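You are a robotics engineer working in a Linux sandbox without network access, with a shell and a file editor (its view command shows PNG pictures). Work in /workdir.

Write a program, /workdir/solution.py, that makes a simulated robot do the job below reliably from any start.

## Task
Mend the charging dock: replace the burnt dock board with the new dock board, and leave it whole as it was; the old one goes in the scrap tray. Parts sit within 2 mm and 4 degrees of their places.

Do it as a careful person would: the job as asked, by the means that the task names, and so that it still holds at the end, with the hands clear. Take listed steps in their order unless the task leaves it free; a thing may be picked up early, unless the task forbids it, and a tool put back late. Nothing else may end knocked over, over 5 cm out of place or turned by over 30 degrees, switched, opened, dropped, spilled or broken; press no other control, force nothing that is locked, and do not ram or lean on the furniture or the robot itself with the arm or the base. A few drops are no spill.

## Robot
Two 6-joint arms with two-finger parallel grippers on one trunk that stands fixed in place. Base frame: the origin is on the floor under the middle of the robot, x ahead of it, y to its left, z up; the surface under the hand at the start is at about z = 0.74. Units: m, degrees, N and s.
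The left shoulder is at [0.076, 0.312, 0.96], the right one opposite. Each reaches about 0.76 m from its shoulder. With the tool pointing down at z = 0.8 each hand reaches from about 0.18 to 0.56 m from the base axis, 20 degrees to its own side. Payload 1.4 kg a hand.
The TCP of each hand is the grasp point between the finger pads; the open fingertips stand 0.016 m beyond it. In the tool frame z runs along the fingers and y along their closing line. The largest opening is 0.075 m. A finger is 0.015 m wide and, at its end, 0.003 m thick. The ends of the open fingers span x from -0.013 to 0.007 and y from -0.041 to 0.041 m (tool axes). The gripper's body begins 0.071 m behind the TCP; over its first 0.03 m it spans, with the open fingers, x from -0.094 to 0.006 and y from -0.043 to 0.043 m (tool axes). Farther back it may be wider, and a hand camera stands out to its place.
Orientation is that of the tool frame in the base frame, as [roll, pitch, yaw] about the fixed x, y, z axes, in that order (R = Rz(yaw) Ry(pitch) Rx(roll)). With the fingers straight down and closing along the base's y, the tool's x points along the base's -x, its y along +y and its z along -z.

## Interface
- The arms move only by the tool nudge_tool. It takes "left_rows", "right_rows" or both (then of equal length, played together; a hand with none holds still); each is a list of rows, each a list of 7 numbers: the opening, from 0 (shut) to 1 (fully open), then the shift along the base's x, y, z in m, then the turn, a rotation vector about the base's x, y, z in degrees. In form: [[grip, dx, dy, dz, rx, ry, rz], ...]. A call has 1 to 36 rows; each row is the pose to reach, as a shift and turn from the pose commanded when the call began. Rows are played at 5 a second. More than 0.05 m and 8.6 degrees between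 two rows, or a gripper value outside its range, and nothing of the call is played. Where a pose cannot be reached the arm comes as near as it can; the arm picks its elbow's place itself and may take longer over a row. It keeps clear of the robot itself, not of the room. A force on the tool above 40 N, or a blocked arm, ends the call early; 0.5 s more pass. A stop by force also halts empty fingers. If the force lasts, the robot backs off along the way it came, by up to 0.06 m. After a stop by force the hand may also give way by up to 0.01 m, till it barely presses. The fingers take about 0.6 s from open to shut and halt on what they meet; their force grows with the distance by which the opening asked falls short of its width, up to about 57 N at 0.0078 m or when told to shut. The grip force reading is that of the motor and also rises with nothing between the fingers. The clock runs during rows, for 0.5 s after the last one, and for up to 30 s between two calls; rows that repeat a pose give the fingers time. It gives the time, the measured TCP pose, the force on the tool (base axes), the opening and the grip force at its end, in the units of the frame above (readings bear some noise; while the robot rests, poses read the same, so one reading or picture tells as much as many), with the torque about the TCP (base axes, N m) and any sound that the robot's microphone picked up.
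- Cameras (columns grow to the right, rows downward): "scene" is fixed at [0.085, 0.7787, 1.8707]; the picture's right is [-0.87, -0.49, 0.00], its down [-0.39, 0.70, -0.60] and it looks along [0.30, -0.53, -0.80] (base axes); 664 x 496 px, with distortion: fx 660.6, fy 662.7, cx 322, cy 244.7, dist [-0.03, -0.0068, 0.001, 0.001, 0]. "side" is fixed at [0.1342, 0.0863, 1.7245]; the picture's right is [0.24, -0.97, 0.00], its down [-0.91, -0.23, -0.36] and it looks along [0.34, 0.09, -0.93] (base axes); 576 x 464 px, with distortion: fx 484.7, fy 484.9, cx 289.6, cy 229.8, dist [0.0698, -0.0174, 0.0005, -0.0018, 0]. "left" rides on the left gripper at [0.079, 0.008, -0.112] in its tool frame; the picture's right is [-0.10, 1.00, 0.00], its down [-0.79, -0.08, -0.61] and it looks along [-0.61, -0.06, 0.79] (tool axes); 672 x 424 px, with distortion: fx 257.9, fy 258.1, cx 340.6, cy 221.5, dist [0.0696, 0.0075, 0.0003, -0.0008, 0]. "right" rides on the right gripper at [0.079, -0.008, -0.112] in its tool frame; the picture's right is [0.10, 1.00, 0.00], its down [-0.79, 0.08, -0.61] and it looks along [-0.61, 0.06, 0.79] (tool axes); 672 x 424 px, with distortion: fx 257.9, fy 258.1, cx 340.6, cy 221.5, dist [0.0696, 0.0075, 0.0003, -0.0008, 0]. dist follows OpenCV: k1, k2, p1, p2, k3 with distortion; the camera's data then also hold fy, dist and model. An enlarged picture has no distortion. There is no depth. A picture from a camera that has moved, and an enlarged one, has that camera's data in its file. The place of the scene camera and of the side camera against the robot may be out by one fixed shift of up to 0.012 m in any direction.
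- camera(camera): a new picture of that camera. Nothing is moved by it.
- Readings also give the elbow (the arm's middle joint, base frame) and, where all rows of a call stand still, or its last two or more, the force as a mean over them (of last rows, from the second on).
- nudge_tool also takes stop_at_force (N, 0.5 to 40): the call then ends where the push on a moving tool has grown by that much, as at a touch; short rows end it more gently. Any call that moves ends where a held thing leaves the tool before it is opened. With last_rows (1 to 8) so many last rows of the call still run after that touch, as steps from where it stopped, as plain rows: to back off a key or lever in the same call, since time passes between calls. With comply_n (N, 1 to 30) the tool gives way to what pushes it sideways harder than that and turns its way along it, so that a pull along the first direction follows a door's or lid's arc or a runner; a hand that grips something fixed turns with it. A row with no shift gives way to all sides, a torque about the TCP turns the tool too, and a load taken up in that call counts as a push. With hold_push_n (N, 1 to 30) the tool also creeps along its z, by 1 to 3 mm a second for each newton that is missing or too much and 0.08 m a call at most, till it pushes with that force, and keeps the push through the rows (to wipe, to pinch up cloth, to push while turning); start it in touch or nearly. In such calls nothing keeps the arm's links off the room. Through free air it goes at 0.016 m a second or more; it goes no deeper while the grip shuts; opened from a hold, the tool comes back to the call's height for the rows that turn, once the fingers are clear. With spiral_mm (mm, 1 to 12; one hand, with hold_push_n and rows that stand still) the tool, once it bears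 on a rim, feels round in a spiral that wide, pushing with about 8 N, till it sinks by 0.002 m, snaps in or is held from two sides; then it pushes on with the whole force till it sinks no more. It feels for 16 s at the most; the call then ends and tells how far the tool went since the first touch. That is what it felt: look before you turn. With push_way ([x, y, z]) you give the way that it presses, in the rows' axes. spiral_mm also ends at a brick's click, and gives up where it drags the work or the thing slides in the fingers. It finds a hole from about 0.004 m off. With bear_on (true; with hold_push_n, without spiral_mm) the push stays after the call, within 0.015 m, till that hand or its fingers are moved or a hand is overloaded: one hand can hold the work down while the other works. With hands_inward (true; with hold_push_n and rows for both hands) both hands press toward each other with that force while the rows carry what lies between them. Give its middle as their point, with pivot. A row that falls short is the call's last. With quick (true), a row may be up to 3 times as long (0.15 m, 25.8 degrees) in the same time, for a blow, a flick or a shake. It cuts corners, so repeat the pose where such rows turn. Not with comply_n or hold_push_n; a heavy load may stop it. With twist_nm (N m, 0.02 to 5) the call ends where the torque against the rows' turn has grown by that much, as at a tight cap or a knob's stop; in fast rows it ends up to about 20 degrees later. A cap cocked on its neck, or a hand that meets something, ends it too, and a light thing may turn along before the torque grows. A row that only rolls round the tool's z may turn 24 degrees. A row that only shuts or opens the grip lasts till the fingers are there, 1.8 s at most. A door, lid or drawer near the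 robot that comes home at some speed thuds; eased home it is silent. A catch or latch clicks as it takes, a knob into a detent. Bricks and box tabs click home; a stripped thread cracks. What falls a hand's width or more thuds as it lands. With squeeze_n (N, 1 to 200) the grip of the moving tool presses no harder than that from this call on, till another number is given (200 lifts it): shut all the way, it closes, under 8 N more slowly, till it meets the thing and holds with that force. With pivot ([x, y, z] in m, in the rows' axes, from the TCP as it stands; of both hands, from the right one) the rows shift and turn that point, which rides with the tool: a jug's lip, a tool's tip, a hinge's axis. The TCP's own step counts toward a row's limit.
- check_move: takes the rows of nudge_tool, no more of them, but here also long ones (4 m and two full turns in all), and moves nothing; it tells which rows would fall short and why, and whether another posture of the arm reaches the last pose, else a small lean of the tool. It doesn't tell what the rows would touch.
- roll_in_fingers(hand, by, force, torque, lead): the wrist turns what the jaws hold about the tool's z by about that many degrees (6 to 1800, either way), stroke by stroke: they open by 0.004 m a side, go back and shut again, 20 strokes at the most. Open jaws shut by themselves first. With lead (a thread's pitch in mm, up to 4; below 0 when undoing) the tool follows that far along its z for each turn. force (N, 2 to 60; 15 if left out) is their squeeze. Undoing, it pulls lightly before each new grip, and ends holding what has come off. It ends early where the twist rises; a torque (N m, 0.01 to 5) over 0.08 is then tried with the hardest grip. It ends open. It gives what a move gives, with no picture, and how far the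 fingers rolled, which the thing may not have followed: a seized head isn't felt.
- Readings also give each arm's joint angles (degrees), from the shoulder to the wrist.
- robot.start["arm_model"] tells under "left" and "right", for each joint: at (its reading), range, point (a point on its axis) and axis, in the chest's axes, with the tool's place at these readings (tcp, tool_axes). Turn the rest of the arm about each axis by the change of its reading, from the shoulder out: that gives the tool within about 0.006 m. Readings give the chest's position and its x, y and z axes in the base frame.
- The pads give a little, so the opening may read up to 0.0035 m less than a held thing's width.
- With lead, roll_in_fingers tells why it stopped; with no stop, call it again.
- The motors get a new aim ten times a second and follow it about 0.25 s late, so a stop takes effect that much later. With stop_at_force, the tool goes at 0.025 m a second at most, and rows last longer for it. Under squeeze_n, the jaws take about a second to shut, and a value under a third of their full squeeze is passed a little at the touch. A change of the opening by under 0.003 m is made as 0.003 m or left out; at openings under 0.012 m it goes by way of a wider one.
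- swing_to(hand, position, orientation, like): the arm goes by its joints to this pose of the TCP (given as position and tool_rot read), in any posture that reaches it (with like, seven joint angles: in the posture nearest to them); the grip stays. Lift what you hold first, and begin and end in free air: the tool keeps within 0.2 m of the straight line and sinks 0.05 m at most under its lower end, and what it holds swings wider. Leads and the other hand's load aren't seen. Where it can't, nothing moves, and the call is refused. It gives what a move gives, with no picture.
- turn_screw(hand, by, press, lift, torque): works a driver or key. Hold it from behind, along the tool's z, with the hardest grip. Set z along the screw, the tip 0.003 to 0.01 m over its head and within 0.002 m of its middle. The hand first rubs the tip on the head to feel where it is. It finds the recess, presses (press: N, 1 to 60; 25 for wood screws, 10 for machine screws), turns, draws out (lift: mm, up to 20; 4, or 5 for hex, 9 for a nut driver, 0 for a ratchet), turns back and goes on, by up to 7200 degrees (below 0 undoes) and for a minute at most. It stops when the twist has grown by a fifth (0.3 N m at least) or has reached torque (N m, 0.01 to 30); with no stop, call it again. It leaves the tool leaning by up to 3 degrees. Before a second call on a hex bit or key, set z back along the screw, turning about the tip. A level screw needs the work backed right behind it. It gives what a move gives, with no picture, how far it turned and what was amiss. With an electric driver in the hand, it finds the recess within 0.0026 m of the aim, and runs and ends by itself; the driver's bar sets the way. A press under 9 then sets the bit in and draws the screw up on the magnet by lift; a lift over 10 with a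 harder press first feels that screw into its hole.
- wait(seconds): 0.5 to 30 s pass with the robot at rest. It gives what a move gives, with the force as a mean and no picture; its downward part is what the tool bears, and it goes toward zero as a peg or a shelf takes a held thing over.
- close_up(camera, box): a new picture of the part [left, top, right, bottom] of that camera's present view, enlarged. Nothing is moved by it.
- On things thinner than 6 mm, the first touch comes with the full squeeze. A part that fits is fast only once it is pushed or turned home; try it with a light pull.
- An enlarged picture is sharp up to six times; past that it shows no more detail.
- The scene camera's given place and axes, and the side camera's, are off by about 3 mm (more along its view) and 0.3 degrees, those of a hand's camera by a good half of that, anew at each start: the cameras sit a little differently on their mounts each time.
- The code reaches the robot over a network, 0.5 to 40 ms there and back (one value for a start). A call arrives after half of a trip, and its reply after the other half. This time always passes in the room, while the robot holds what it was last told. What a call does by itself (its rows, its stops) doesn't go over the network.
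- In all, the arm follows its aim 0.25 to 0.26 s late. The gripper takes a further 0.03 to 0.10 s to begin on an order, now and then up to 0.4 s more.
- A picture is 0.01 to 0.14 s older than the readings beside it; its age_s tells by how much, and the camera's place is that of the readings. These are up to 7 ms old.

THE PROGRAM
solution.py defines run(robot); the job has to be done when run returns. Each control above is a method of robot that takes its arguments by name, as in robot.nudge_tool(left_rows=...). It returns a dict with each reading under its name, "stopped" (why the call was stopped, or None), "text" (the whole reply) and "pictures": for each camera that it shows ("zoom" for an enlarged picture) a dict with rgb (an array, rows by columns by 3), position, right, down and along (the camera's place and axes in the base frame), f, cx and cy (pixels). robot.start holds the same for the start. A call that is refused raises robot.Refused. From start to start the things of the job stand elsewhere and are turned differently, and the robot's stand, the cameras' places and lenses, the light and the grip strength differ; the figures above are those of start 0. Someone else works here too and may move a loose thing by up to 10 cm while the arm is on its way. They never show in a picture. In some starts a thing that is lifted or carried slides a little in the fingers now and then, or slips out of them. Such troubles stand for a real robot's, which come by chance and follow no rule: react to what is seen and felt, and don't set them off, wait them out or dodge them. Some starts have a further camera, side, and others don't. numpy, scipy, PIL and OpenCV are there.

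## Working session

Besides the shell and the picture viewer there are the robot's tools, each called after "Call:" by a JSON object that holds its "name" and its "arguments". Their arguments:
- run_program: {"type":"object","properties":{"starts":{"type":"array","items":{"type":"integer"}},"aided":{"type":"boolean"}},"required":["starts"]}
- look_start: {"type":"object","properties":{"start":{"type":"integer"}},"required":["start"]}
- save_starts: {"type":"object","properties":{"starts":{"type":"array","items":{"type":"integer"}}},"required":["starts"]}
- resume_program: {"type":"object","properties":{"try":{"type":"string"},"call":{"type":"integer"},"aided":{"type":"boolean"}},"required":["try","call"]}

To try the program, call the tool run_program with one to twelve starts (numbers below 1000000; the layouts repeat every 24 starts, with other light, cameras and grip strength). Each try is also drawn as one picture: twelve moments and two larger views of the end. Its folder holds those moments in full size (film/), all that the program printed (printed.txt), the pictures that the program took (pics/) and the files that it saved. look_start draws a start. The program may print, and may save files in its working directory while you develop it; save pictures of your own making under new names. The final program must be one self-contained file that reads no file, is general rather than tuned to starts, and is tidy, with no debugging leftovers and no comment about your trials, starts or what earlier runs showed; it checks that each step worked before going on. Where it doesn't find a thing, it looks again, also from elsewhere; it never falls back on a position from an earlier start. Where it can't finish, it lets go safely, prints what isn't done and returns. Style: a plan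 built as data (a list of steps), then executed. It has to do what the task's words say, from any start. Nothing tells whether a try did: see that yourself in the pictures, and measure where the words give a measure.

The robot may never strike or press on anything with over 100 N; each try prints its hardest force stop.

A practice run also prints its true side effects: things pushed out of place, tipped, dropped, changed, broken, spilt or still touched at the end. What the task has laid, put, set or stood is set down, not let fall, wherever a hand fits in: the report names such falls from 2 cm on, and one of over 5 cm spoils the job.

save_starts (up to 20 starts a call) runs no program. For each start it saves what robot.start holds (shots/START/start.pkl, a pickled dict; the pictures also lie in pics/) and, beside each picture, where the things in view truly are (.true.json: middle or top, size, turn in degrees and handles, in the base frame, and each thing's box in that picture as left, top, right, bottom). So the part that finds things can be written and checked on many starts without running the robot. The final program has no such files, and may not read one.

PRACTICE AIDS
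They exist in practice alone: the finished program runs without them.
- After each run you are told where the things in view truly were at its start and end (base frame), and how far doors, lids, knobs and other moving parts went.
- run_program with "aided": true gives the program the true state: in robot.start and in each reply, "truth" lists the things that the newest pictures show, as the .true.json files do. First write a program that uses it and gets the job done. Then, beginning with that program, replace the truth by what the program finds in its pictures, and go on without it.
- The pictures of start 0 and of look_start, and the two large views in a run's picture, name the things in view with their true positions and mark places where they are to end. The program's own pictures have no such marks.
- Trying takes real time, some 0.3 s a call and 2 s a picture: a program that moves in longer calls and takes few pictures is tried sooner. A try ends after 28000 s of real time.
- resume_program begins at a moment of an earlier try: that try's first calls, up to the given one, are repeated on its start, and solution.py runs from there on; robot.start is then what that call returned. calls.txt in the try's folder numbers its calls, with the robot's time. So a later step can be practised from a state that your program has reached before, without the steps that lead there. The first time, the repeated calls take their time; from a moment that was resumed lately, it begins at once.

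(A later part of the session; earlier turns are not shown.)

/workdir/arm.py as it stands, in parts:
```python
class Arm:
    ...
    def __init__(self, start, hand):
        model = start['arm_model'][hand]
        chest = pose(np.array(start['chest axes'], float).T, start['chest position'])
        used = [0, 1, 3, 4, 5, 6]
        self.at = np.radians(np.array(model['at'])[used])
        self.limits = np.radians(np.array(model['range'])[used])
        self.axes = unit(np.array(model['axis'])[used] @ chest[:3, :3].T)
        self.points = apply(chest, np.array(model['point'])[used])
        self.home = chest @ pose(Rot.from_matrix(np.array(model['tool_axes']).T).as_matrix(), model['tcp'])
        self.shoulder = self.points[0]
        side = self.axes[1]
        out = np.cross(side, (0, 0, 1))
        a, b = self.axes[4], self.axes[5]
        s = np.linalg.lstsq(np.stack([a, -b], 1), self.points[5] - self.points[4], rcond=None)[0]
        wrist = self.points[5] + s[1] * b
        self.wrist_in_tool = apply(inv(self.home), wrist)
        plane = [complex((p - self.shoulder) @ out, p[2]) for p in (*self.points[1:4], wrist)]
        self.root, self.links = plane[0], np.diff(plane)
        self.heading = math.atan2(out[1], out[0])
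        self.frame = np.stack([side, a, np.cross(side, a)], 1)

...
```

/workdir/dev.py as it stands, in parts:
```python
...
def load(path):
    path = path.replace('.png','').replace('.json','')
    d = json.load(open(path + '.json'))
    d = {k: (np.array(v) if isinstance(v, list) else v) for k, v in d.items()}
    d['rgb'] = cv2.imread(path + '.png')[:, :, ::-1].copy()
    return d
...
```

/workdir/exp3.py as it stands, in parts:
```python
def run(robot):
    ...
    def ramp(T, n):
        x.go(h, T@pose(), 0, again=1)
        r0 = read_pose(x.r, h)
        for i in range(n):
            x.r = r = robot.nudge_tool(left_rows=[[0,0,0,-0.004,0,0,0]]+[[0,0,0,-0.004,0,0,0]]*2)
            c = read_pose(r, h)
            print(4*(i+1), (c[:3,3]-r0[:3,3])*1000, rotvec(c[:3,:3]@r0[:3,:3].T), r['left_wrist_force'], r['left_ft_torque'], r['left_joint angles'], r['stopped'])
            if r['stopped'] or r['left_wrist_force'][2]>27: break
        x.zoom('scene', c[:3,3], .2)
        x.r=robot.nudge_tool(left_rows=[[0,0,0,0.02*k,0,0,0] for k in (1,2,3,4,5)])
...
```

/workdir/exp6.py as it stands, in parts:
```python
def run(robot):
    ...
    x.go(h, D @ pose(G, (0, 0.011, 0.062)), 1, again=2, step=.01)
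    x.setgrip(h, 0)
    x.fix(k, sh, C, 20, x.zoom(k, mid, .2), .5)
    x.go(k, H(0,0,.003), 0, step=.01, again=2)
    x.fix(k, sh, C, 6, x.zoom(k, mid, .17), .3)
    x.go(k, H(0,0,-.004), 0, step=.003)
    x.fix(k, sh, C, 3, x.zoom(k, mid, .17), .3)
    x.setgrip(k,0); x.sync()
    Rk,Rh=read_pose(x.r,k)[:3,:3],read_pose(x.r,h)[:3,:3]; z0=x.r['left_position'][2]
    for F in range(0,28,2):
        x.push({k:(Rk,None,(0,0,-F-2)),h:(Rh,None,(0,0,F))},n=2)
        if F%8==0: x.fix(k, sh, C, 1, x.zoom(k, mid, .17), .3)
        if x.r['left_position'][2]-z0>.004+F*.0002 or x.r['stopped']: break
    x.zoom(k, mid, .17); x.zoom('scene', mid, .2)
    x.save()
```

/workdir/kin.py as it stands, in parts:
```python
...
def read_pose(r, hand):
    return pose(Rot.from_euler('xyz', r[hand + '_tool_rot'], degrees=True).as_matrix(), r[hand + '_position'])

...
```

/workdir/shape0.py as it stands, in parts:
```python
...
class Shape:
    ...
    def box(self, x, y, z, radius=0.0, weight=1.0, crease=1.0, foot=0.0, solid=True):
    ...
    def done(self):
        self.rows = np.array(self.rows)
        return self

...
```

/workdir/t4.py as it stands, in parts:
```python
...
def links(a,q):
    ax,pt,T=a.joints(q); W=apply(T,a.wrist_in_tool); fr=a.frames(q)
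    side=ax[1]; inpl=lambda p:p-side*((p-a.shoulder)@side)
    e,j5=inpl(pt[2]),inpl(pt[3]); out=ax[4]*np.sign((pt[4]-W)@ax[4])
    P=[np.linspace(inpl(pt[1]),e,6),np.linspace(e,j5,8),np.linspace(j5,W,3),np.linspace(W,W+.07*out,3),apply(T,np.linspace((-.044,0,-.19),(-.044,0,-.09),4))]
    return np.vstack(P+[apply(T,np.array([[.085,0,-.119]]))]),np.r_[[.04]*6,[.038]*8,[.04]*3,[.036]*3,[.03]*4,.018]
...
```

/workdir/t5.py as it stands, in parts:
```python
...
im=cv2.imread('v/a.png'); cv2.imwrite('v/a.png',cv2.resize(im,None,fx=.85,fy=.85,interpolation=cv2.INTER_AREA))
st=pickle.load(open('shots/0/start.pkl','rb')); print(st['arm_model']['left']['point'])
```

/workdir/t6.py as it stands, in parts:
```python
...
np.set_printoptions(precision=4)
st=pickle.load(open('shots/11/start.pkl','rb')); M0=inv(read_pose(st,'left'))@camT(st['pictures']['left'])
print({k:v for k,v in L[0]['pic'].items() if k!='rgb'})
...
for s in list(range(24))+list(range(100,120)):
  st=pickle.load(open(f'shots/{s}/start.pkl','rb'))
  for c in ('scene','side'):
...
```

```bash
mkdir -p /workdir/src && cd /workdir/src && cat > p0_math.py <<'E'
"""Mend the charging dock: swap its burnt board for the new one.

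The dock is a stack: base, board, steel weight, push-fit cover. Every thing is found by fitting
its model to the pictures; one filter holds the things' poses together with the errors of the
arms and cameras. The job itself is the list PLAN at the end of this file.
Units are metres and radians, except in the models (mm) and where degrees are named.
"""
import itertools
import math
from collections import namedtuple
from functools import lru_cache

import cv2
import numpy as np
from scipy.spatial import ConvexHull, cKDTree
from scipy.spatial.transform import Rotation

MM = 0.001
DEG = math.pi / 180
TABLE = 0.74
HANDS = ('left', 'right')
OPEN = 0.075
X, Y, Z = np.eye(3)
DOWN = np.diag([-1.0, 1.0, -1.0])


class Mishap(Exception):
    """Something went wrong that another attempt may put right."""


class Stuck(Exception):
    """A step cannot be done."""


# ---------------------------------------------------------------- poses (all take stacks, too)

def norm(v):
    return np.linalg.norm(v, axis=-1)


def unit(v):
    return v / np.maximum(norm(v), 1e-12)[..., None]


def turn(axis, angle):
    angle = np.asarray(angle, float)[..., None, None]
    K = np.cross(np.eye(3), np.asarray(axis, float)[..., None, :])
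    return np.eye(3) + np.sin(angle) * K + (1 - np.cos(angle)) * (K @ K)


def pose(R=np.eye(3), p=(0, 0, 0)):
    p = np.asarray(p, float)
    T = np.zeros(np.broadcast_shapes(R.shape[:-2], p.shape[:-1]) + (4, 4))
    T[..., :3, :3], T[..., :3, 3], T[..., 3, 3] = R, p, 1
    return T


def shift(x=0.0, y=0.0, z=0.0):
    return pose(p=np.stack(np.broadcast_arrays(x, y, z), -1))


def flat(x, y, yaw, z=TABLE):
    return shift(x, y, z) @ pose(turn(Z, yaw))


def inv(T):
    R = np.swapaxes(T[..., :3, :3], -1, -2)
    return pose(R, -(R @ T[..., :3, 3:])[..., 0])


def apply(T, P):
    return P @ np.swapaxes(T[..., :3, :3], -1, -2) + T[..., None, :3, 3]


def twist(x):
    return pose(turn(unit(x[..., 3:]), norm(x[..., 3:])), x[..., :3])


def rotvec(R):
    return Rotation.from_matrix(R).as_rotvec()


def between(A, B):
    """The shift and turn that lead from pose A to pose B, in A's axes."""
    T = inv(A) @ B
    return np.concatenate([T[..., :3, 3], rotvec(T[..., :3, :3])], -1)


def adjoint(T):
    R = T[:3, :3]
    return np.block([[R, np.cross(T[:3, 3], R.T).T], [np.zeros((3, 3)), R]])


def heading(T):
    return np.arctan2(T[..., 1, 0], T[..., 0, 0])


def wrap(angle, period=2 * math.pi):
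    return (angle + period / 2) % period - period / 2


def spread(mm, degrees):
    """A covariance from standard deviations along and about three axes."""
    return np.diag(np.concatenate([np.ones(3) * mm * MM, np.ones(3) * degrees * DEG]) ** 2)


def thin(count, most):
    """At most so many evenly spread indices."""
    return np.linspace(0, count - 1, min(count, most)).round().astype(int)

E
cat > p1_shapes.py <<'E'

# ---------------------------------------------------------------- models of the things

AROUND = unit(np.array([d for d in itertools.product((-1, 0, 1), repeat=3) if any(d)], float))

# Mean and spread of (brightness, blue over red, green) against the table's own, in log units.
MATERIALS = {
    'table': ((-0.05, 0.0, 0.0), (0.5, 0.16, 0.1)),
    'white': ((0.45, -0.62, -0.02), (0.33, 0.17, 0.08)),
    'steel': ((0.3, -0.57, -0.03), (0.4, 0.16, 0.08)),
    'grey': ((-0.2, -0.53, -0.04), (0.36, 0.15, 0.08)),
    'black': ((-0.7, -0.62, -0.03), (0.36, 0.18, 0.09)),
    'brown': ((-0.6, -0.86, 0.0), (0.4, 0.2, 0.14)),
    'green': ((-0.25, -0.4, 0.4), (0.42, 0.2, 0.2)),
    'wood': ((0.0, -1.22, 0.02), (0.42, 0.22, 0.09)),
    'red': ((-0.25, -1.55, -0.42), (0.45, 0.38, 0.16)),
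    'pink': ((0.4, -0.85, -0.2), (0.4, 0.17, 0.08)),
    'paper': ((0.3, -0.71, -0.01), (0.55, 0.14, 0.08)),
}
MATERIAL = {name: i for i, name in enumerate(MATERIALS)}


def cuboid(x, y, z):
    return np.array(list(itertools.product(x, y, z)), float)


def grown(corners, margin):
    return (corners[:, None] + margin * AROUND).reshape(-1, 3)


def sparse(P, spacing):
    return P[np.sort(np.unique(np.floor(P / spacing + 0.37), axis=0, return_index=True)[1])]


class Solid:
    """A convex body."""

    def __init__(self, corners):
        hull = ConvexHull(corners)
        self.corners, self.triangles = corners[hull.vertices], corners[hull.simplices]
        self.normals = np.unique(hull.equations[:, :3].round(5) + 0.0, axis=0)
        self.offsets = (corners @ self.normals.T).max(0)
        self.bevels = np.unique(np.vstack([self.normals, AROUND.round(5)]), axis=0)
        self.reach = (corners @ self.bevels.T).max(0)
        self.low, self.high = corners.min(0), corners.max(0)

    def distance(self, P):
        return (P @ self.bevels.T - self.reach).max(-1)

    def surface(self, spacing):
        points = [self.corners]
        for tri in self.triangles:
            n = int(norm(tri - np.roll(tri, 1, 0)).max() / spacing) + 2
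            points.append(np.array([(i, j, n - i - j) for i in range(n + 1) for j in range(n + 1 - i)]) @ tri / n)
        return np.vstack(points)


class Shape:
    """A thing as solids, points on its edges and spots of colour. It is drawn up in mm."""

    def __init__(self, grain=5.0):
        self.grain = grain
        self.solids, self.edges, self.spots = [], np.zeros((0, 16)), np.zeros((0, 7))
        self.halo = self.cloud = None

    def solid(self, corners, material=None):
        solid = Solid(np.array(corners, float) * MM)
        self.solids.append(solid)
        if material:
            P = solid.surface(0.6 * self.grain * MM)
            depth = np.sort(P @ solid.normals.T - solid.offsets)
            P = sparse(P[depth[:, -2] < -0.15 * self.grain * MM], self.grain * MM)
            normals = solid.normals[(P @ solid.normals.T - solid.offsets).argmax(1)]
            self.spots = np.vstack([self.spots, np.c_[P, normals, np.full(len(P), MATERIAL[material])]])

    def paint(self, x, y, z, material):
        low, high = np.transpose([x, y, z]) * MM
        self.spots[((self.spots[:, :3] >= low) & (self.spots[:, :3] <= high)).all(1), 6] = MATERIAL[material]

    def edge(self, a, b, faces=(Z, Z), weight=1.0, radius=0.0, crease=1.0, owner=-1):
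        """An edge between two faces; `crease` is how well it shows where both faces are in view."""
        a, b = np.array(a, float), np.array(b, float)
        length, along = norm(b - a), unit(b - a)
        end = min(radius + 0.7, 0.3 * length)
        n = max(1, round((length - 2 * end) / (0.3 * self.grain)))
        P = a + (end + (np.arange(n)[:, None] + 0.5) / n * (length - 2 * end)) * along
        rest = np.tile([*along, *faces[0], *faces[1], radius * MM, weight, crease, owner], (n, 1))
        self.edges = np.vstack([self.edges, np.c_[P * MM, rest]])

    def outline(self, corners, normal=Z, weight=1.0):
        for a, b in zip(corners, corners[1:] + corners[:1]):
            self.edge(a, b, (normal, normal), weight)

    def rectangle(self, x, y, z, weight=1.0):
        self.outline([(x[0], y[0], z), (x[1], y[0], z), (x[1], y[1], z), (x[0], y[1], z)], Z, weight)

    def label(self, x, y, z):
        self.outline([(-x, y, z[0]), (x, y, z[0]), (x, y, z[1]), (-x, y, z[1])], -Y)

    def ring(self, x, y, z, radius, weight=1.0):
        angles = np.linspace(0, 2 * math.pi, max(8, round(4 * radius)), endpoint=False)
        self.outline([(x + radius * math.cos(a), y + radius * math.sin(a), z) for a in angles], Z, weight)

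    def wires(self, x, y, z, weight=1.0, radius=0.0, crease=1.0, foot=0.5, owner=-1):
        """The twelve edges of a box; those at its foot count `foot` times as much."""
        limits = np.sort(np.array([x, y, z], float))
        for (i, j, k), sj, sk in itertools.product(((0, 1, 2), (1, 0, 2), (2, 0, 1)), (0, 1), (0, 1)):
            ends = np.zeros((2, 3))
            ends[:, i], ends[:, j], ends[:, k] = limits[i], limits[j, sj], limits[k, sk]
            faces = np.eye(3)[[j, k]] * [[2 * sj - 1], [2 * sk - 1]]
            if k == 2 and sk == 0:
                self.edge(*ends, faces, weight * foot, owner=owner)
            else:
                self.edge(*ends, faces, weight, radius, crease, owner)

    def block(self, x, y, z, material, **look):
        self.wires(x, y, z, owner=len(self.solids), **look)
        self.solid(cuboid(x, y, z), material)

    def frame(self, x, y, z, inner_x, inner_y, material):
        """The solids of a box with an opening through it from above."""
        for i in (0, 1):
            self.solid(cuboid(x, (y[i], inner_y[i]), z), material)
            self.solid(cuboid((x[i], inner_x[i]), y, z), material)

    def finish(self):
        most = max(len(s.normals) for s in self.solids)
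        pad = [np.arange(most) % len(s.normals) for s in self.solids]
        self.normals = np.array([s.normals[i] for s, i in zip(self.solids, pad)])
        self.offsets = np.array([s.offsets[i] for s, i in zip(self.solids, pad)])
        corners = np.vstack([s.corners for s in self.solids])
        self.low, self.high = corners.min(0), corners.max(0)
        self.corners = cuboid(*np.transpose([self.low, self.high]))
        gap = self.grain * MM
        self.spots = self.spots[self.distance(self.spots[:, :3] + 0.5 * MM * self.spots[:, 3:6]) > 0.2 * MM]
        self.cloud = sparse(np.vstack([corners] + [s.surface(1.5 * gap) for s in self.solids]), 1.5 * gap)
        halo = grown(sparse(np.vstack([corners] + [s.surface(gap) for s in self.solids]), gap), gap)
        halo[:, 2] = np.maximum(halo[:, 2], 0)
        self.halo = sparse(halo[self.distance(halo) > 0.85 * gap], 1.2 * gap)
        return self

    def distance(self, P, far=0.1):
        """How far the points lie from the thing; beyond `far`, from its bounding box."""
        out = norm(np.maximum(np.maximum(self.low - P, P - self.high), 0))
        near = out < far
        Q, best = P[near], np.full(near.sum(), np.inf)
        for solid in self.solids:
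            best = np.minimum(best, solid.distance(Q))
        out[near] = best
        return out

    def hides(self, P, eye, owner=None, margin=-0.15 * MM):
        """Which of the lines from the points to the eye pass through the thing."""
        normals = self.normals.reshape(-1, 3).T
        layout = (len(P),) + self.offsets.shape
        rate = ((eye - P) @ normals).reshape(layout)
        share = (self.offsets + margin - (P @ normals).reshape(layout)) / np.where(rate == 0, 1e-12, rate)
        hit = np.where(rate < 0, share, 0).max(2) < np.where(rate >= 0, share, 1).min(2)
        if owner is not None:
            hit &= np.arange(len(self.solids)) != owner[:, None]
        return hit.any(1)

    def edges_from(self, eye):
        """Points, directions and weights of the edges that show from the eye."""
        P, along, A, B = (self.edges[:, i:i + 3] for i in (0, 3, 6, 9))
        radius, weight, crease, owner = self.edges[:, 12:].T
        view = unit(eye - P)
        a, b = (A * view).sum(1), (B * view).sum(1)
        across = unit(np.cross(along, view))
        both = (a > 0) & (b > 0)
        out = np.where(both[:, None], unit(A + B), np.sign((across * (A + B)).sum(1))[:, None] * across)
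        P = P + radius[:, None] * (out - A - B)
        weight = weight * np.where(both, crease, 1.0) * norm(np.cross(along, view))
        keep = (np.maximum(a, b) > 0.08) & (weight > 0.05)
        keep[keep] = ~self.hides(P[keep], eye, owner[keep])
        return P[keep], along[keep], weight[keep]

    def spots_from(self, eye, most=220):
        """Points, materials and weights of the spots that show from the eye, and of the table round them."""
        facing = (unit(eye - self.spots[:, :3]) * self.spots[:, 3:6]).sum(1)
        spots, facing = self.spots[facing > 0.2], facing[facing > 0.2]
        pick = thin(len(spots), 2 * most)
        pick = pick[~self.hides(spots[pick, :3], eye)]
        pick = pick[thin(len(pick), most)]
        halo = self.halo[thin(len(self.halo), 3 * most)]
        halo = halo[~self.hides(2 * halo - eye, eye, margin=0.4 * self.grain * MM)]
        weights = np.r_[facing[pick] / facing[pick].sum() * 0.6, np.full(len(halo), 0.4 / max(len(halo), 1))]
        materials = np.r_[spots[pick, 6], np.full(len(halo), MATERIAL['table'])].astype(int)
        return np.vstack([spots[pick, :3], halo]), materials, weights


def base_shape():
    s = Shape()
    s.frame((-56, 56), (-29, 29), (0, 10.2), (-53.7, 53.7), (-26.7, 26.7), 'grey')
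    s.solid(cuboid((-56, 56), (-29, 29), (0, 2.4)), 'grey')
    s.wires((-56, 56), (-29, 29), (0, 10.2))
    s.rectangle((-53.7, 53.7), (-26.7, 26.7), 10.2)
    s.label(7.1, -29, (2.7, 7.8))
    for a in (-1, 1):
        s.block((51.1 * a, 52.4 * a), (-18, 18), (2.4, 13.9), None, weight=0.4, foot=0)
        s.solid(cuboid((34 * a, 42 * a), (-4, 4), (2.4, 11.4)))
        s.solid(cuboid((36.5 * a, 39.5 * a), (-1.5, 1.5), (11.4, 20.3)))
        s.ring(38 * a, 0, 11.6, 5.5, 0.7)
        s.ring(38 * a, 0, 20.3, 1.6, 0.7)
        for b in (-1, 1):
            s.block((35 * a, 45 * a), (24.1 * b, 26.3 * b), (2.4, 13.9), None, weight=0.4, foot=0)
            s.rectangle((29.4 * a, 30.3 * a), (14.4 * b, 22.3 * b), 9, 0.4)
            s.rectangle((22.4 * a, 29.4 * a), (21.4 * b, 22.3 * b), 9, 0.4)
            s.ring(23 * a, 15 * b, 4.6, 2.4, 0.7)
    return s.finish()


def board_shape(burnt):
    s = Shape(4)
    s.block((-28, 28), (-20, 20), (0, 1.6), 'green')
    if burnt:
        s.paint((-28, -2), (-14, 13), (0, 2), 'brown')
    s.block((-8, 8), (-9, 1), (1.6, 22), 'brown' if burnt else 'black', radius=0.8, crease=0.2, foot=0.7)
    s.block((-4, 4), (-5.2, -2.8), (22, 28.6), 'brown' if burnt else 'steel', radius=0.8, crease=0, foot=0, weight=0.7)
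    s.block((-4.4, 4.4), (13, 20), (1.6, 4.8), 'white', radius=0.8, crease=0, foot=0.3)
    s.block((14, 21), (7, 14), (1.6, 5), 'grey', radius=0.5, crease=0)
    s.block((-21, -13), (-5, 3), (1.6, 3), 'black', crease=0, weight=0.3 if burnt else 1)
    for y in (-9, 0):
        s.solid(cuboid((16.7, 21.3), (y - 2.3, y + 2.3), (1.6, 6.2)), 'green')
        s.paint((16, 22), (y - 3, y + 3), (6.1, 6.3), 'white')
        s.ring(19, y, 6.2, 3.1)
    return s.finish()


def weight_shape():
    s = Shape()
    s.frame((-47, 47), (-21, 21), (0, 8), (-9.6, 9.6), (-10.6, 10.6), 'steel')
    s.wires((-47, 47), (-21, 21), (0, 8), foot=0.4)
    s.rectangle((-9.6, 9.6), (-10.6, 10.6), 8)
    for x in (-38, 38):
        s.ring(x, 0, 8, 3.5, 1.5)
    return s.finish()


def cover_shape():
    s = Shape()
    s.frame((-56, 56), (-29, 29), (0, 12.4), (-9, 9), (-10, 2), 'white')
    s.wires((-56, 56), (-29, 29), (0, 12.4), foot=0.8)
    s.rectangle((-9, 9), (-10, 2), 12.4)
    s.block((-27.8, 27.8), (4.3, 14.5), (12.4, 61.7), 'white', radius=1.8, crease=0, foot=0, weight=0.7)
    s.block((-43.5, 43.5), (-16.7, -12), (12.4, 18.2), 'white', radius=0.5, crease=0, foot=0, weight=0.2)
    s.label(22, 3.7, (23.8, 56))
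    s.paint((-22, 22), (3, 5), (23.8, 56), 'grey')
    return s.finish()


def tray_shape():
    s = Shape(7)
    s.frame((-65, 65), (-50, 50), (0, 28), (-62, 62), (-47, 47), 'red')
    s.solid(cuboid((-65, 65), (-50, 50), (0, 4)), 'red')
    for a in (-1, 1):
        s.edge((-56, 50 * a, 28), (56, 50 * a, 28), (Z, a * Y), radius=1.2, crease=0.3, owner=(a + 1))
        s.edge((65 * a, -41, 28), (65 * a, 41, 28), (Z, a * X), radius=1.2, crease=0.3, owner=(a + 2))
        s.edge((-54, 49 * a, 0), (54, 49 * a, 0), (-Z, a * Y), weight=0.4, owner=(a + 1))
    return s.finish()


def rest_shape():
    s = Shape(6)
    s.block((-45, 45), (-36, 36), (0, 5.5), 'pink')
    s.block((-19, 19), (-13, 13), (5.5, 14), 'pink', weight=0.6)
    return s.finish()


def stamp_shape():
    s = Shape()
    s.block((-31, 31), (-16, 16), (0, 16), 'wood', radius=2.8, crease=0.2, foot=0.2)
    s.solid(cuboid((-7, 7), (-7, 7), (16, 50)), 'wood')
    s.solid(cuboid((-14, 14), (-14, 14), (50, 78)))
    knob = unit(AROUND[AROUND[:, 2] > -0.1])
    s.spots = np.vstack([s.spots, np.c_[(knob * 16.5 + (0, 0, 62)) * MM, knob, np.full(len(knob), MATERIAL['wood'])]])
    return s.finish()


def leaflet_shape():
    s = Shape(18)
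    sheet = [(-210, -96.5, 0), (210, -96.5, 0), (210, 37.5, 265), (-210, 37.5, 265)]
    s.solid(sheet + [(x, y + 2, z) for x, y, z in sheet], 'paper')
    s.solid([(x, y, z) for x in (-205, 205) for y, z in ((-90, 0), (96, 0), (-5, 170))], 'paper')
    s.outline(sheet, unit(np.array([0, -265, 134.0])))
    return s.finish()


# Height of each part's foot over the base's, when it is in its seat.
SEATS = {'burnt board': 4.4 * MM, 'new board': 4.4 * MM, 'weight': 11.4 * MM, 'cover': 10.2 * MM}
DRAWINGS = {'leaflet': leaflet_shape, 'tray': tray_shape, 'rest': rest_shape, 'stamp': stamp_shape,
            'base': base_shape, 'cover': cover_shape, 'weight': weight_shape,
            'new board': lambda: board_shape(False), 'burnt board': lambda: board_shape(True)}


@lru_cache(None)
def model(name, parts=()):
    """The shape of a thing with the parts that sit in it."""
    if not parts:
        return DRAWINGS[name]()
    s = Shape()
    for piece in (name,) + parts:
        shape, lift = model(piece), Z * (0 if piece == name else SEATS[piece])
        edges, spots = shape.edges.copy(), shape.spots.copy()
        edges[:, :3] += lift
        spots[:, :3] += lift
        edges[edges[:, 15] >= 0, 15] += len(s.solids)
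        s.edges, s.spots = np.vstack([s.edges, edges]), np.vstack([s.spots, spots])
        s.solids += [Solid(solid.corners + lift) for solid in shape.solids]
    s.finish()
    eyes = [d for d in AROUND if d[2] > 0]
    s.edges = s.edges[np.any([~s.hides(s.edges[:, :3], eye, s.edges[:, 15]) for eye in eyes], 0)]
    s.spots = s.spots[np.any([~s.hides(s.spots[:, :3], eye) for eye in eyes], 0)]
    return s


def fingertip_shape(opening):
    """The outline of the fingertips as the hand's camera sees them, in the tool frame."""
    s = Shape(3)
    half = opening / MM / 2
    for a in (-1, 1):
        inner, outer = a * (half + 0.2), a * (half + 3.05)
        s.edge((6.2, outer, 14.5), (6.2, a * (half + 6.55), -5), (X, X))
        s.edge((6.2, inner, 15.5), (6.2, outer, 15.5), (X, X), 3)
        s.edge((5.2, inner, 15.5), (-4.6, inner, 15.5), (X, X))
        s.edge((-4.6, inner, 15.5), (-18.3, inner, 0), (X, X))
    return s.edges[:, :3], s.edges[:, 3:6], s.edges[:, 13]


def hand_pieces(hand, opening):
    """Corners of the gripper's convex pieces in the tool frame: fingers and body, then wrist and camera."""
    profiles = [[(7, 16, 3), (-4.5, 16, 3), (-26, -7, 7), (7, -7, 7)],
                [(7, -7, 7), (-26, -7, 7), (-52, -29, 15), (-52, -62, 24), (7, -62, 27), (7, -50, 27)],
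                [(-52, -29, 15), (-92, -44, 22), (-92, -62, 22), (-52, -62, 24)]]
    pieces = [[(x, a * (opening / MM / 2 + y), z) for x, z, thickness in profile for y in (0, thickness)]
              for profile in profiles for a in (-1, 1)]
    side = 8 if hand == 'left' else -8
    pieces += [cuboid((-94, 8), (-43, 43), (-80, -62)), cuboid((-94, -73), (-15, 15), (-102, -80)),
               [(30 * math.cos(a) - 44, 30 * math.sin(a), z) for a in np.arange(10) * math.pi / 5 for z in (-170, -80)],
               cuboid((-15, 75), (side - 5, side + 5), (-122, -112)), cuboid((72, 99), (side - 11, side + 11), (-133, -105))]
    return [np.array(piece, float) * MM for piece in pieces]


@lru_cache(None)
def hand_cloud(hand, opening_mm):
    solids = [Solid(piece) for piece in hand_pieces(hand, opening_mm * MM)]
    return np.vstack([sparse(solid.surface(size * MM), size * MM) for solid, size in zip(solids, (6, 6) + (12,) * 9)])

E
cat > p2_arm.py <<'E'

# ---------------------------------------------------------------- arms

class Arm:
    """Kinematics of one arm, without its unused third joint."""
    STIFFNESS = np.array([80.0, 80.0, 80.0, 10.0, 10.0, 10.0])

    def __init__(self, start, hand):
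        given = start['arm_model'][hand]
        chest = pose(np.array(start['chest axes'], float).T, start['chest position'])
        used = [0, 1, 3, 4, 5, 6]
        self.at = np.radians(given['at'])[used]
        self.limits = np.radians(given['range'])[used]
        self.axes = unit(np.array(given['axis'])[used] @ chest[:3, :3].T)
        self.points = apply(chest, np.array(given['point'])[used])
        self.home = chest @ pose(Rotation.from_matrix(np.transpose(given['tool_axes'])).as_matrix(), given['tcp'])
        self.shoulder = self.points[0]
        side, bend, roll = self.axes[[1, 4, 5]]
        out = np.cross(side, Z)
        along = np.linalg.lstsq(np.stack([bend, -roll], 1), self.points[5] - self.points[4], rcond=None)[0]
        self.points[5] += along[1] * roll
        self.wrist_in_tool = apply(inv(self.home), self.points[5:])
        plane = [complex((p - self.shoulder) @ out, p[2]) for p in self.points[[1, 2, 3, 5]]]
        self.root, self.links = plane[0], np.diff(plane)
        self.heading = math.atan2(out[1], out[0])
        self.wrist_axes = np.stack([side, bend, np.cross(side, bend)], 1)

    def frames(self, q):
        """How each link has moved from the model's posture."""
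        T, out = np.eye(4), []
        for i, (axis, point) in enumerate(zip(self.axes, self.points)):
            R = turn(axis, q[..., i] - self.at[i])
            T = T @ pose(R, point - R @ point)
            out.append(T)
        return out

    def forward(self, q):
        return self.frames(q)[-1] @ self.home

    def jacobian(self, q):
        """Shift and turn of the tool for each joint's turn, in the base's axes."""
        frames = np.stack(self.frames(q), -3)
        axes = (frames[..., :3, :3] @ self.axes[..., None])[..., 0]
        points = apply(frames, self.points[:, None])[..., 0, :]
        tcp = (frames[..., -1:, :, :] @ self.home)[..., :3, 3]
        return np.swapaxes(np.concatenate([np.cross(axes, tcp - points), axes], -1), -1, -2)

    def give(self, q, force):
        """How far the joints' aim has to lead them for the tool to press with this force."""
        return np.asarray(force, float) @ self.jacobian(q)[..., :3, :] / self.STIFFNESS

    def room(self, q):
        return np.minimum(q - self.limits[:, 0], self.limits[:, 1] - q).min(-1) / DEG

    def solve(self, T):
        """Joint angles (elbow up) for poses of the tool, and how many degrees they keep from their limits."""
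        w = apply(T, self.wrist_in_tool)[..., 0, :] - self.shoulder
        swing = np.arctan2(w[..., 1], w[..., 0]) - self.heading
        R = turn(Z, -swing) @ T[..., :3, :3] @ self.home[:3, :3].T
        x, y, z = np.moveaxis(R @ self.axes[5] @ self.wrist_axes, -1, 0)
        x0, _, z0 = self.axes[5] @ self.wrist_axes
        sign = math.copysign(1, z0)
        bend = sign * (np.arcsin(np.clip(x, -1, 1)) - math.asin(x0))
        pitch = np.arctan2(-y * sign, z * sign)
        rest = np.swapaxes(turn(self.axes[1], pitch) @ turn(self.axes[4], bend), -1, -2) @ R @ self.axes[4]
        roll = np.arctan2(rest @ np.cross(self.axes[5], self.axes[4]), rest @ self.axes[4])
        span = norm(w[..., :2]) + 1j * (w[..., 2] + self.shoulder[2]) - self.root - self.links[2] * np.exp(-1j * pitch)
        upper, fore = np.abs(self.links[:2])
        cosine = (np.abs(span) ** 2 - upper ** 2 - fore ** 2) / (2 * upper * fore)
        fold = np.arccos(np.clip(cosine, -1, 1))
        rise = np.angle(span) + np.arctan2(fore * np.sin(fold), upper + fore * np.cos(fold))
        first, second = np.angle(self.links[0]) - rise, np.angle(self.links[1]) - rise + fold
        q = self.at + np.stack([swing * self.axes[0, 2], first, second - first, pitch - second, bend, roll], -1)
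        middle = self.limits.mean(1)
        q = middle + wrap(q - middle)
        return q, np.minimum(self.room(q), fold / DEG - 12)

    def balls(self, q):
        """Centres and radii of balls that hold the arm from its foot to its wrist."""
        frames = self.frames(q)
        foot, shoulder, elbow, knuckle, wrist = self.points[[0, 1, 2, 3, 5]]
        line = unit(knuckle - elbow)
        crook = elbow + 0.045 * np.cross(line, self.axes[1]) + 0.012 * line
        motor = wrist + 0.04 * np.sign(self.axes[4] @ (wrist - knuckle)) * self.axes[4]
        share = np.linspace(0, 1, 7)[:, None]
        groups = [(0, foot[None], 0.055), (1, shoulder + share * (elbow - shoulder), 0.047),
                  (2, crook + share * (knuckle - crook), 0.047), (3, np.array([(knuckle + wrist) / 2, motor, wrist]), 0.043)]
        return (np.concatenate([apply(frames[i], P) for i, P, _ in groups], -2),
                np.concatenate([np.full(len(P), radius) for _, P, radius in groups]))


def read_pose(readings, hand):
    return pose(Rotation.from_euler('xyz', readings[hand + '_tool_rot'], degrees=True).as_matrix(), readings[hand + '_position'])

E
cd /workdir && cat > t7.py <<'E'
import pickle,time,glob
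for f in sorted(glob.glob('src/p[0-2]*.py')): exec(open(f).read())
np.set_printoptions(precision=3,suppress=True,linewidth=200)
for n in DRAWINGS:
    t=time.time(); s=model(n); print(n,len(s.solids),len(s.edges),len(s.spots),len(s.halo),len(s.cloud),round(time.time()-t,2))
t=time.time(); s=model('base',('burnt board','weight','cover')); print(len(s.solids),len(s.edges),len(s.spots),len(s.halo),len(s.cloud),round(time.time()-t,2))
t=time.time(); e=s.edges_from(np.array([0,-.1,.15])); print(len(e[0]),time.time()-t); t=time.time(); e=s.spots_from(np.array([0,-.1,.15])); print(len(e[0]),(e[1]==0).sum(),time.time()-t)
print(len(hand_cloud('left',30)))
ims=[]
for s in (0,4,102,113):
  st=pickle.load(open(f'shots/{s}/start.pkl','rb')); d=st['pictures']['scene']; im=d['rgb'][:,:,::-1].copy(); C=pose(np.stack([d['right'],d['down'],d['along']],1),d['position'])
  for h in HANDS:
    a=Arm(st,h); T=read_pose(st,h); q,room=a.solve(T); print(s,h,q/DEG,np.delete(st[h+'_joint angles'],2),room,between(a.forward(q),T)*1000,T[:3,3])
    c,r=a.balls(q); Q=apply(inv(C),c)
    for p,rr in zip(Q,r): cv2.circle(im,(int(p[0]/p[2]*d['f']+d['cx']),int(p[1]/p[2]*d['f']+d['cy'])),int(rr/p[2]*d['f']),(0,0,255),1)
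    for p in apply(inv(C)@T,hand_cloud(h,75)): cv2.circle(im,(int(p[0]/p[2]*d['f']+d['cx']),int(p[1]/p[2]*d['f']+d['cy'])),0,(0,255,255),1)
  ims.append(im)
cv2.imwrite('v/a.png',np.vstack([np.hstack(ims[:2]),np.hstack(ims[2:])]))
Q=a.limits[:,0]+np.random.rand(20000,6)*np.diff(a.limits).T; T=a.forward(Q); t=time.time(); q,room=a.solve(T); print(time.time()-t,(np.abs(q-Q).max(1)<.01).mean(),a.limits.T/DEG)
P=np.array([[*pickle.load(open(f,'rb'))[h+'_position']] for f in glob.glob('shots/*/start.pkl') for h in HANDS]); print(P[::2].min(0),P[::2].max(0),P[1::2].min(0),P[1::2].max(0))
E
python3 t7.py
```

```text
leaflet 2 266 934 799 501 0.06
tray 5 280 623 256 308 0.05
rest 2 512 422 196 119 0.02
stamp 3 252 316 344 228 0.02
base 15 1358 605 263 250 0.09
cover 6 1130 1379 480 499 0.09
weight 4 450 502 171 178 0.03
new board 8 638 261 179 126 0.02
burnt board 8 638 261 179 126 0.02
33 1789 1127 487 717 0.6
765 0.005222320556640625
308 88 0.0040302276611328125
720
0 left [-36.274   3.859  93.14   82.373  90.533 -36.163] [-36.3   3.8  93.2  82.3  90.6 -36.2] 5.627011103550305 [-0.011 -0.009  0.001 -0.013 -0.017 -0.   ] [0.25  0.473 1.013]
0 right [29.464 12.723 93.172 73.829 89.698 29.251] [29.5 12.8 93.1 73.9 89.7 29.3] 14.171448023302306 [ 0.005  0.031  0.003 -0.033 -0.058 -0.   ] [ 0.304 -0.136  0.968]
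4 left [ 9.482 13.692 92.049 74.181 89.515  9.498] [ 9.5 13.6 92.1 74.2 89.5  9.4] 13.819003329528652 [-0.004 -0.037  0.003  0.01  -0.06   0.   ] [0.346 0.243 0.968]
4 right [33.265 19.576 84.386 76.017 90.138 33.063] [33.3 19.5 84.4 76.1 90.2 33.1] 11.982753400297348 [ 0.002 -0.021 -0.003  0.042  0.064  0.   ] [ 0.318 -0.102  0.968]
102 left [12.273  8.864 83.329 87.561 90.259 12.183] [12.3  8.8 83.3 87.5 90.3 12.2] 0.4390222719595605 [ 0.007 -0.038  0.     0.001 -0.006  0.   ] [0.318 0.235 1.031]
102 right [33.857 20.484 83.022 76.212 90.303 33.649] [33.9 20.4 83.1 76.2 90.3 33.7] 11.787931068902001 [-0.028 -0.036  0.001 -0.013 -0.019 -0.   ] [ 0.32  -0.097  0.968]
113 left [11.957  7.31  99.318 72.467 89.573 11.954] [11.9  7.3 99.3 72.5 89.6 11.9] 15.53308030018181 [ 0.002 -0.009  0.    -0.     0.001 -0.   ] [0.318 0.235 0.968]
113 right [43.998 16.642 88.258 75.092 90.286 43.797] [44.  16.7 88.2 75.1 90.2 43.7] 12.907667074181525 [ 0.037  0.026 -0.002  0.037  0.039  0.   ] [ 0.267 -0.059  0.968]
0.016268014907836914 0.7242 [[-148.  -88.    2.  -88.    2. -118.]
 [ 173.  118.  175.   88.  178.  118.]]
[0.25  0.071 0.966] [0.362 0.474 1.031] [ 0.26  -0.219  0.967] [ 0.348 -0.002  1.03 ]
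```

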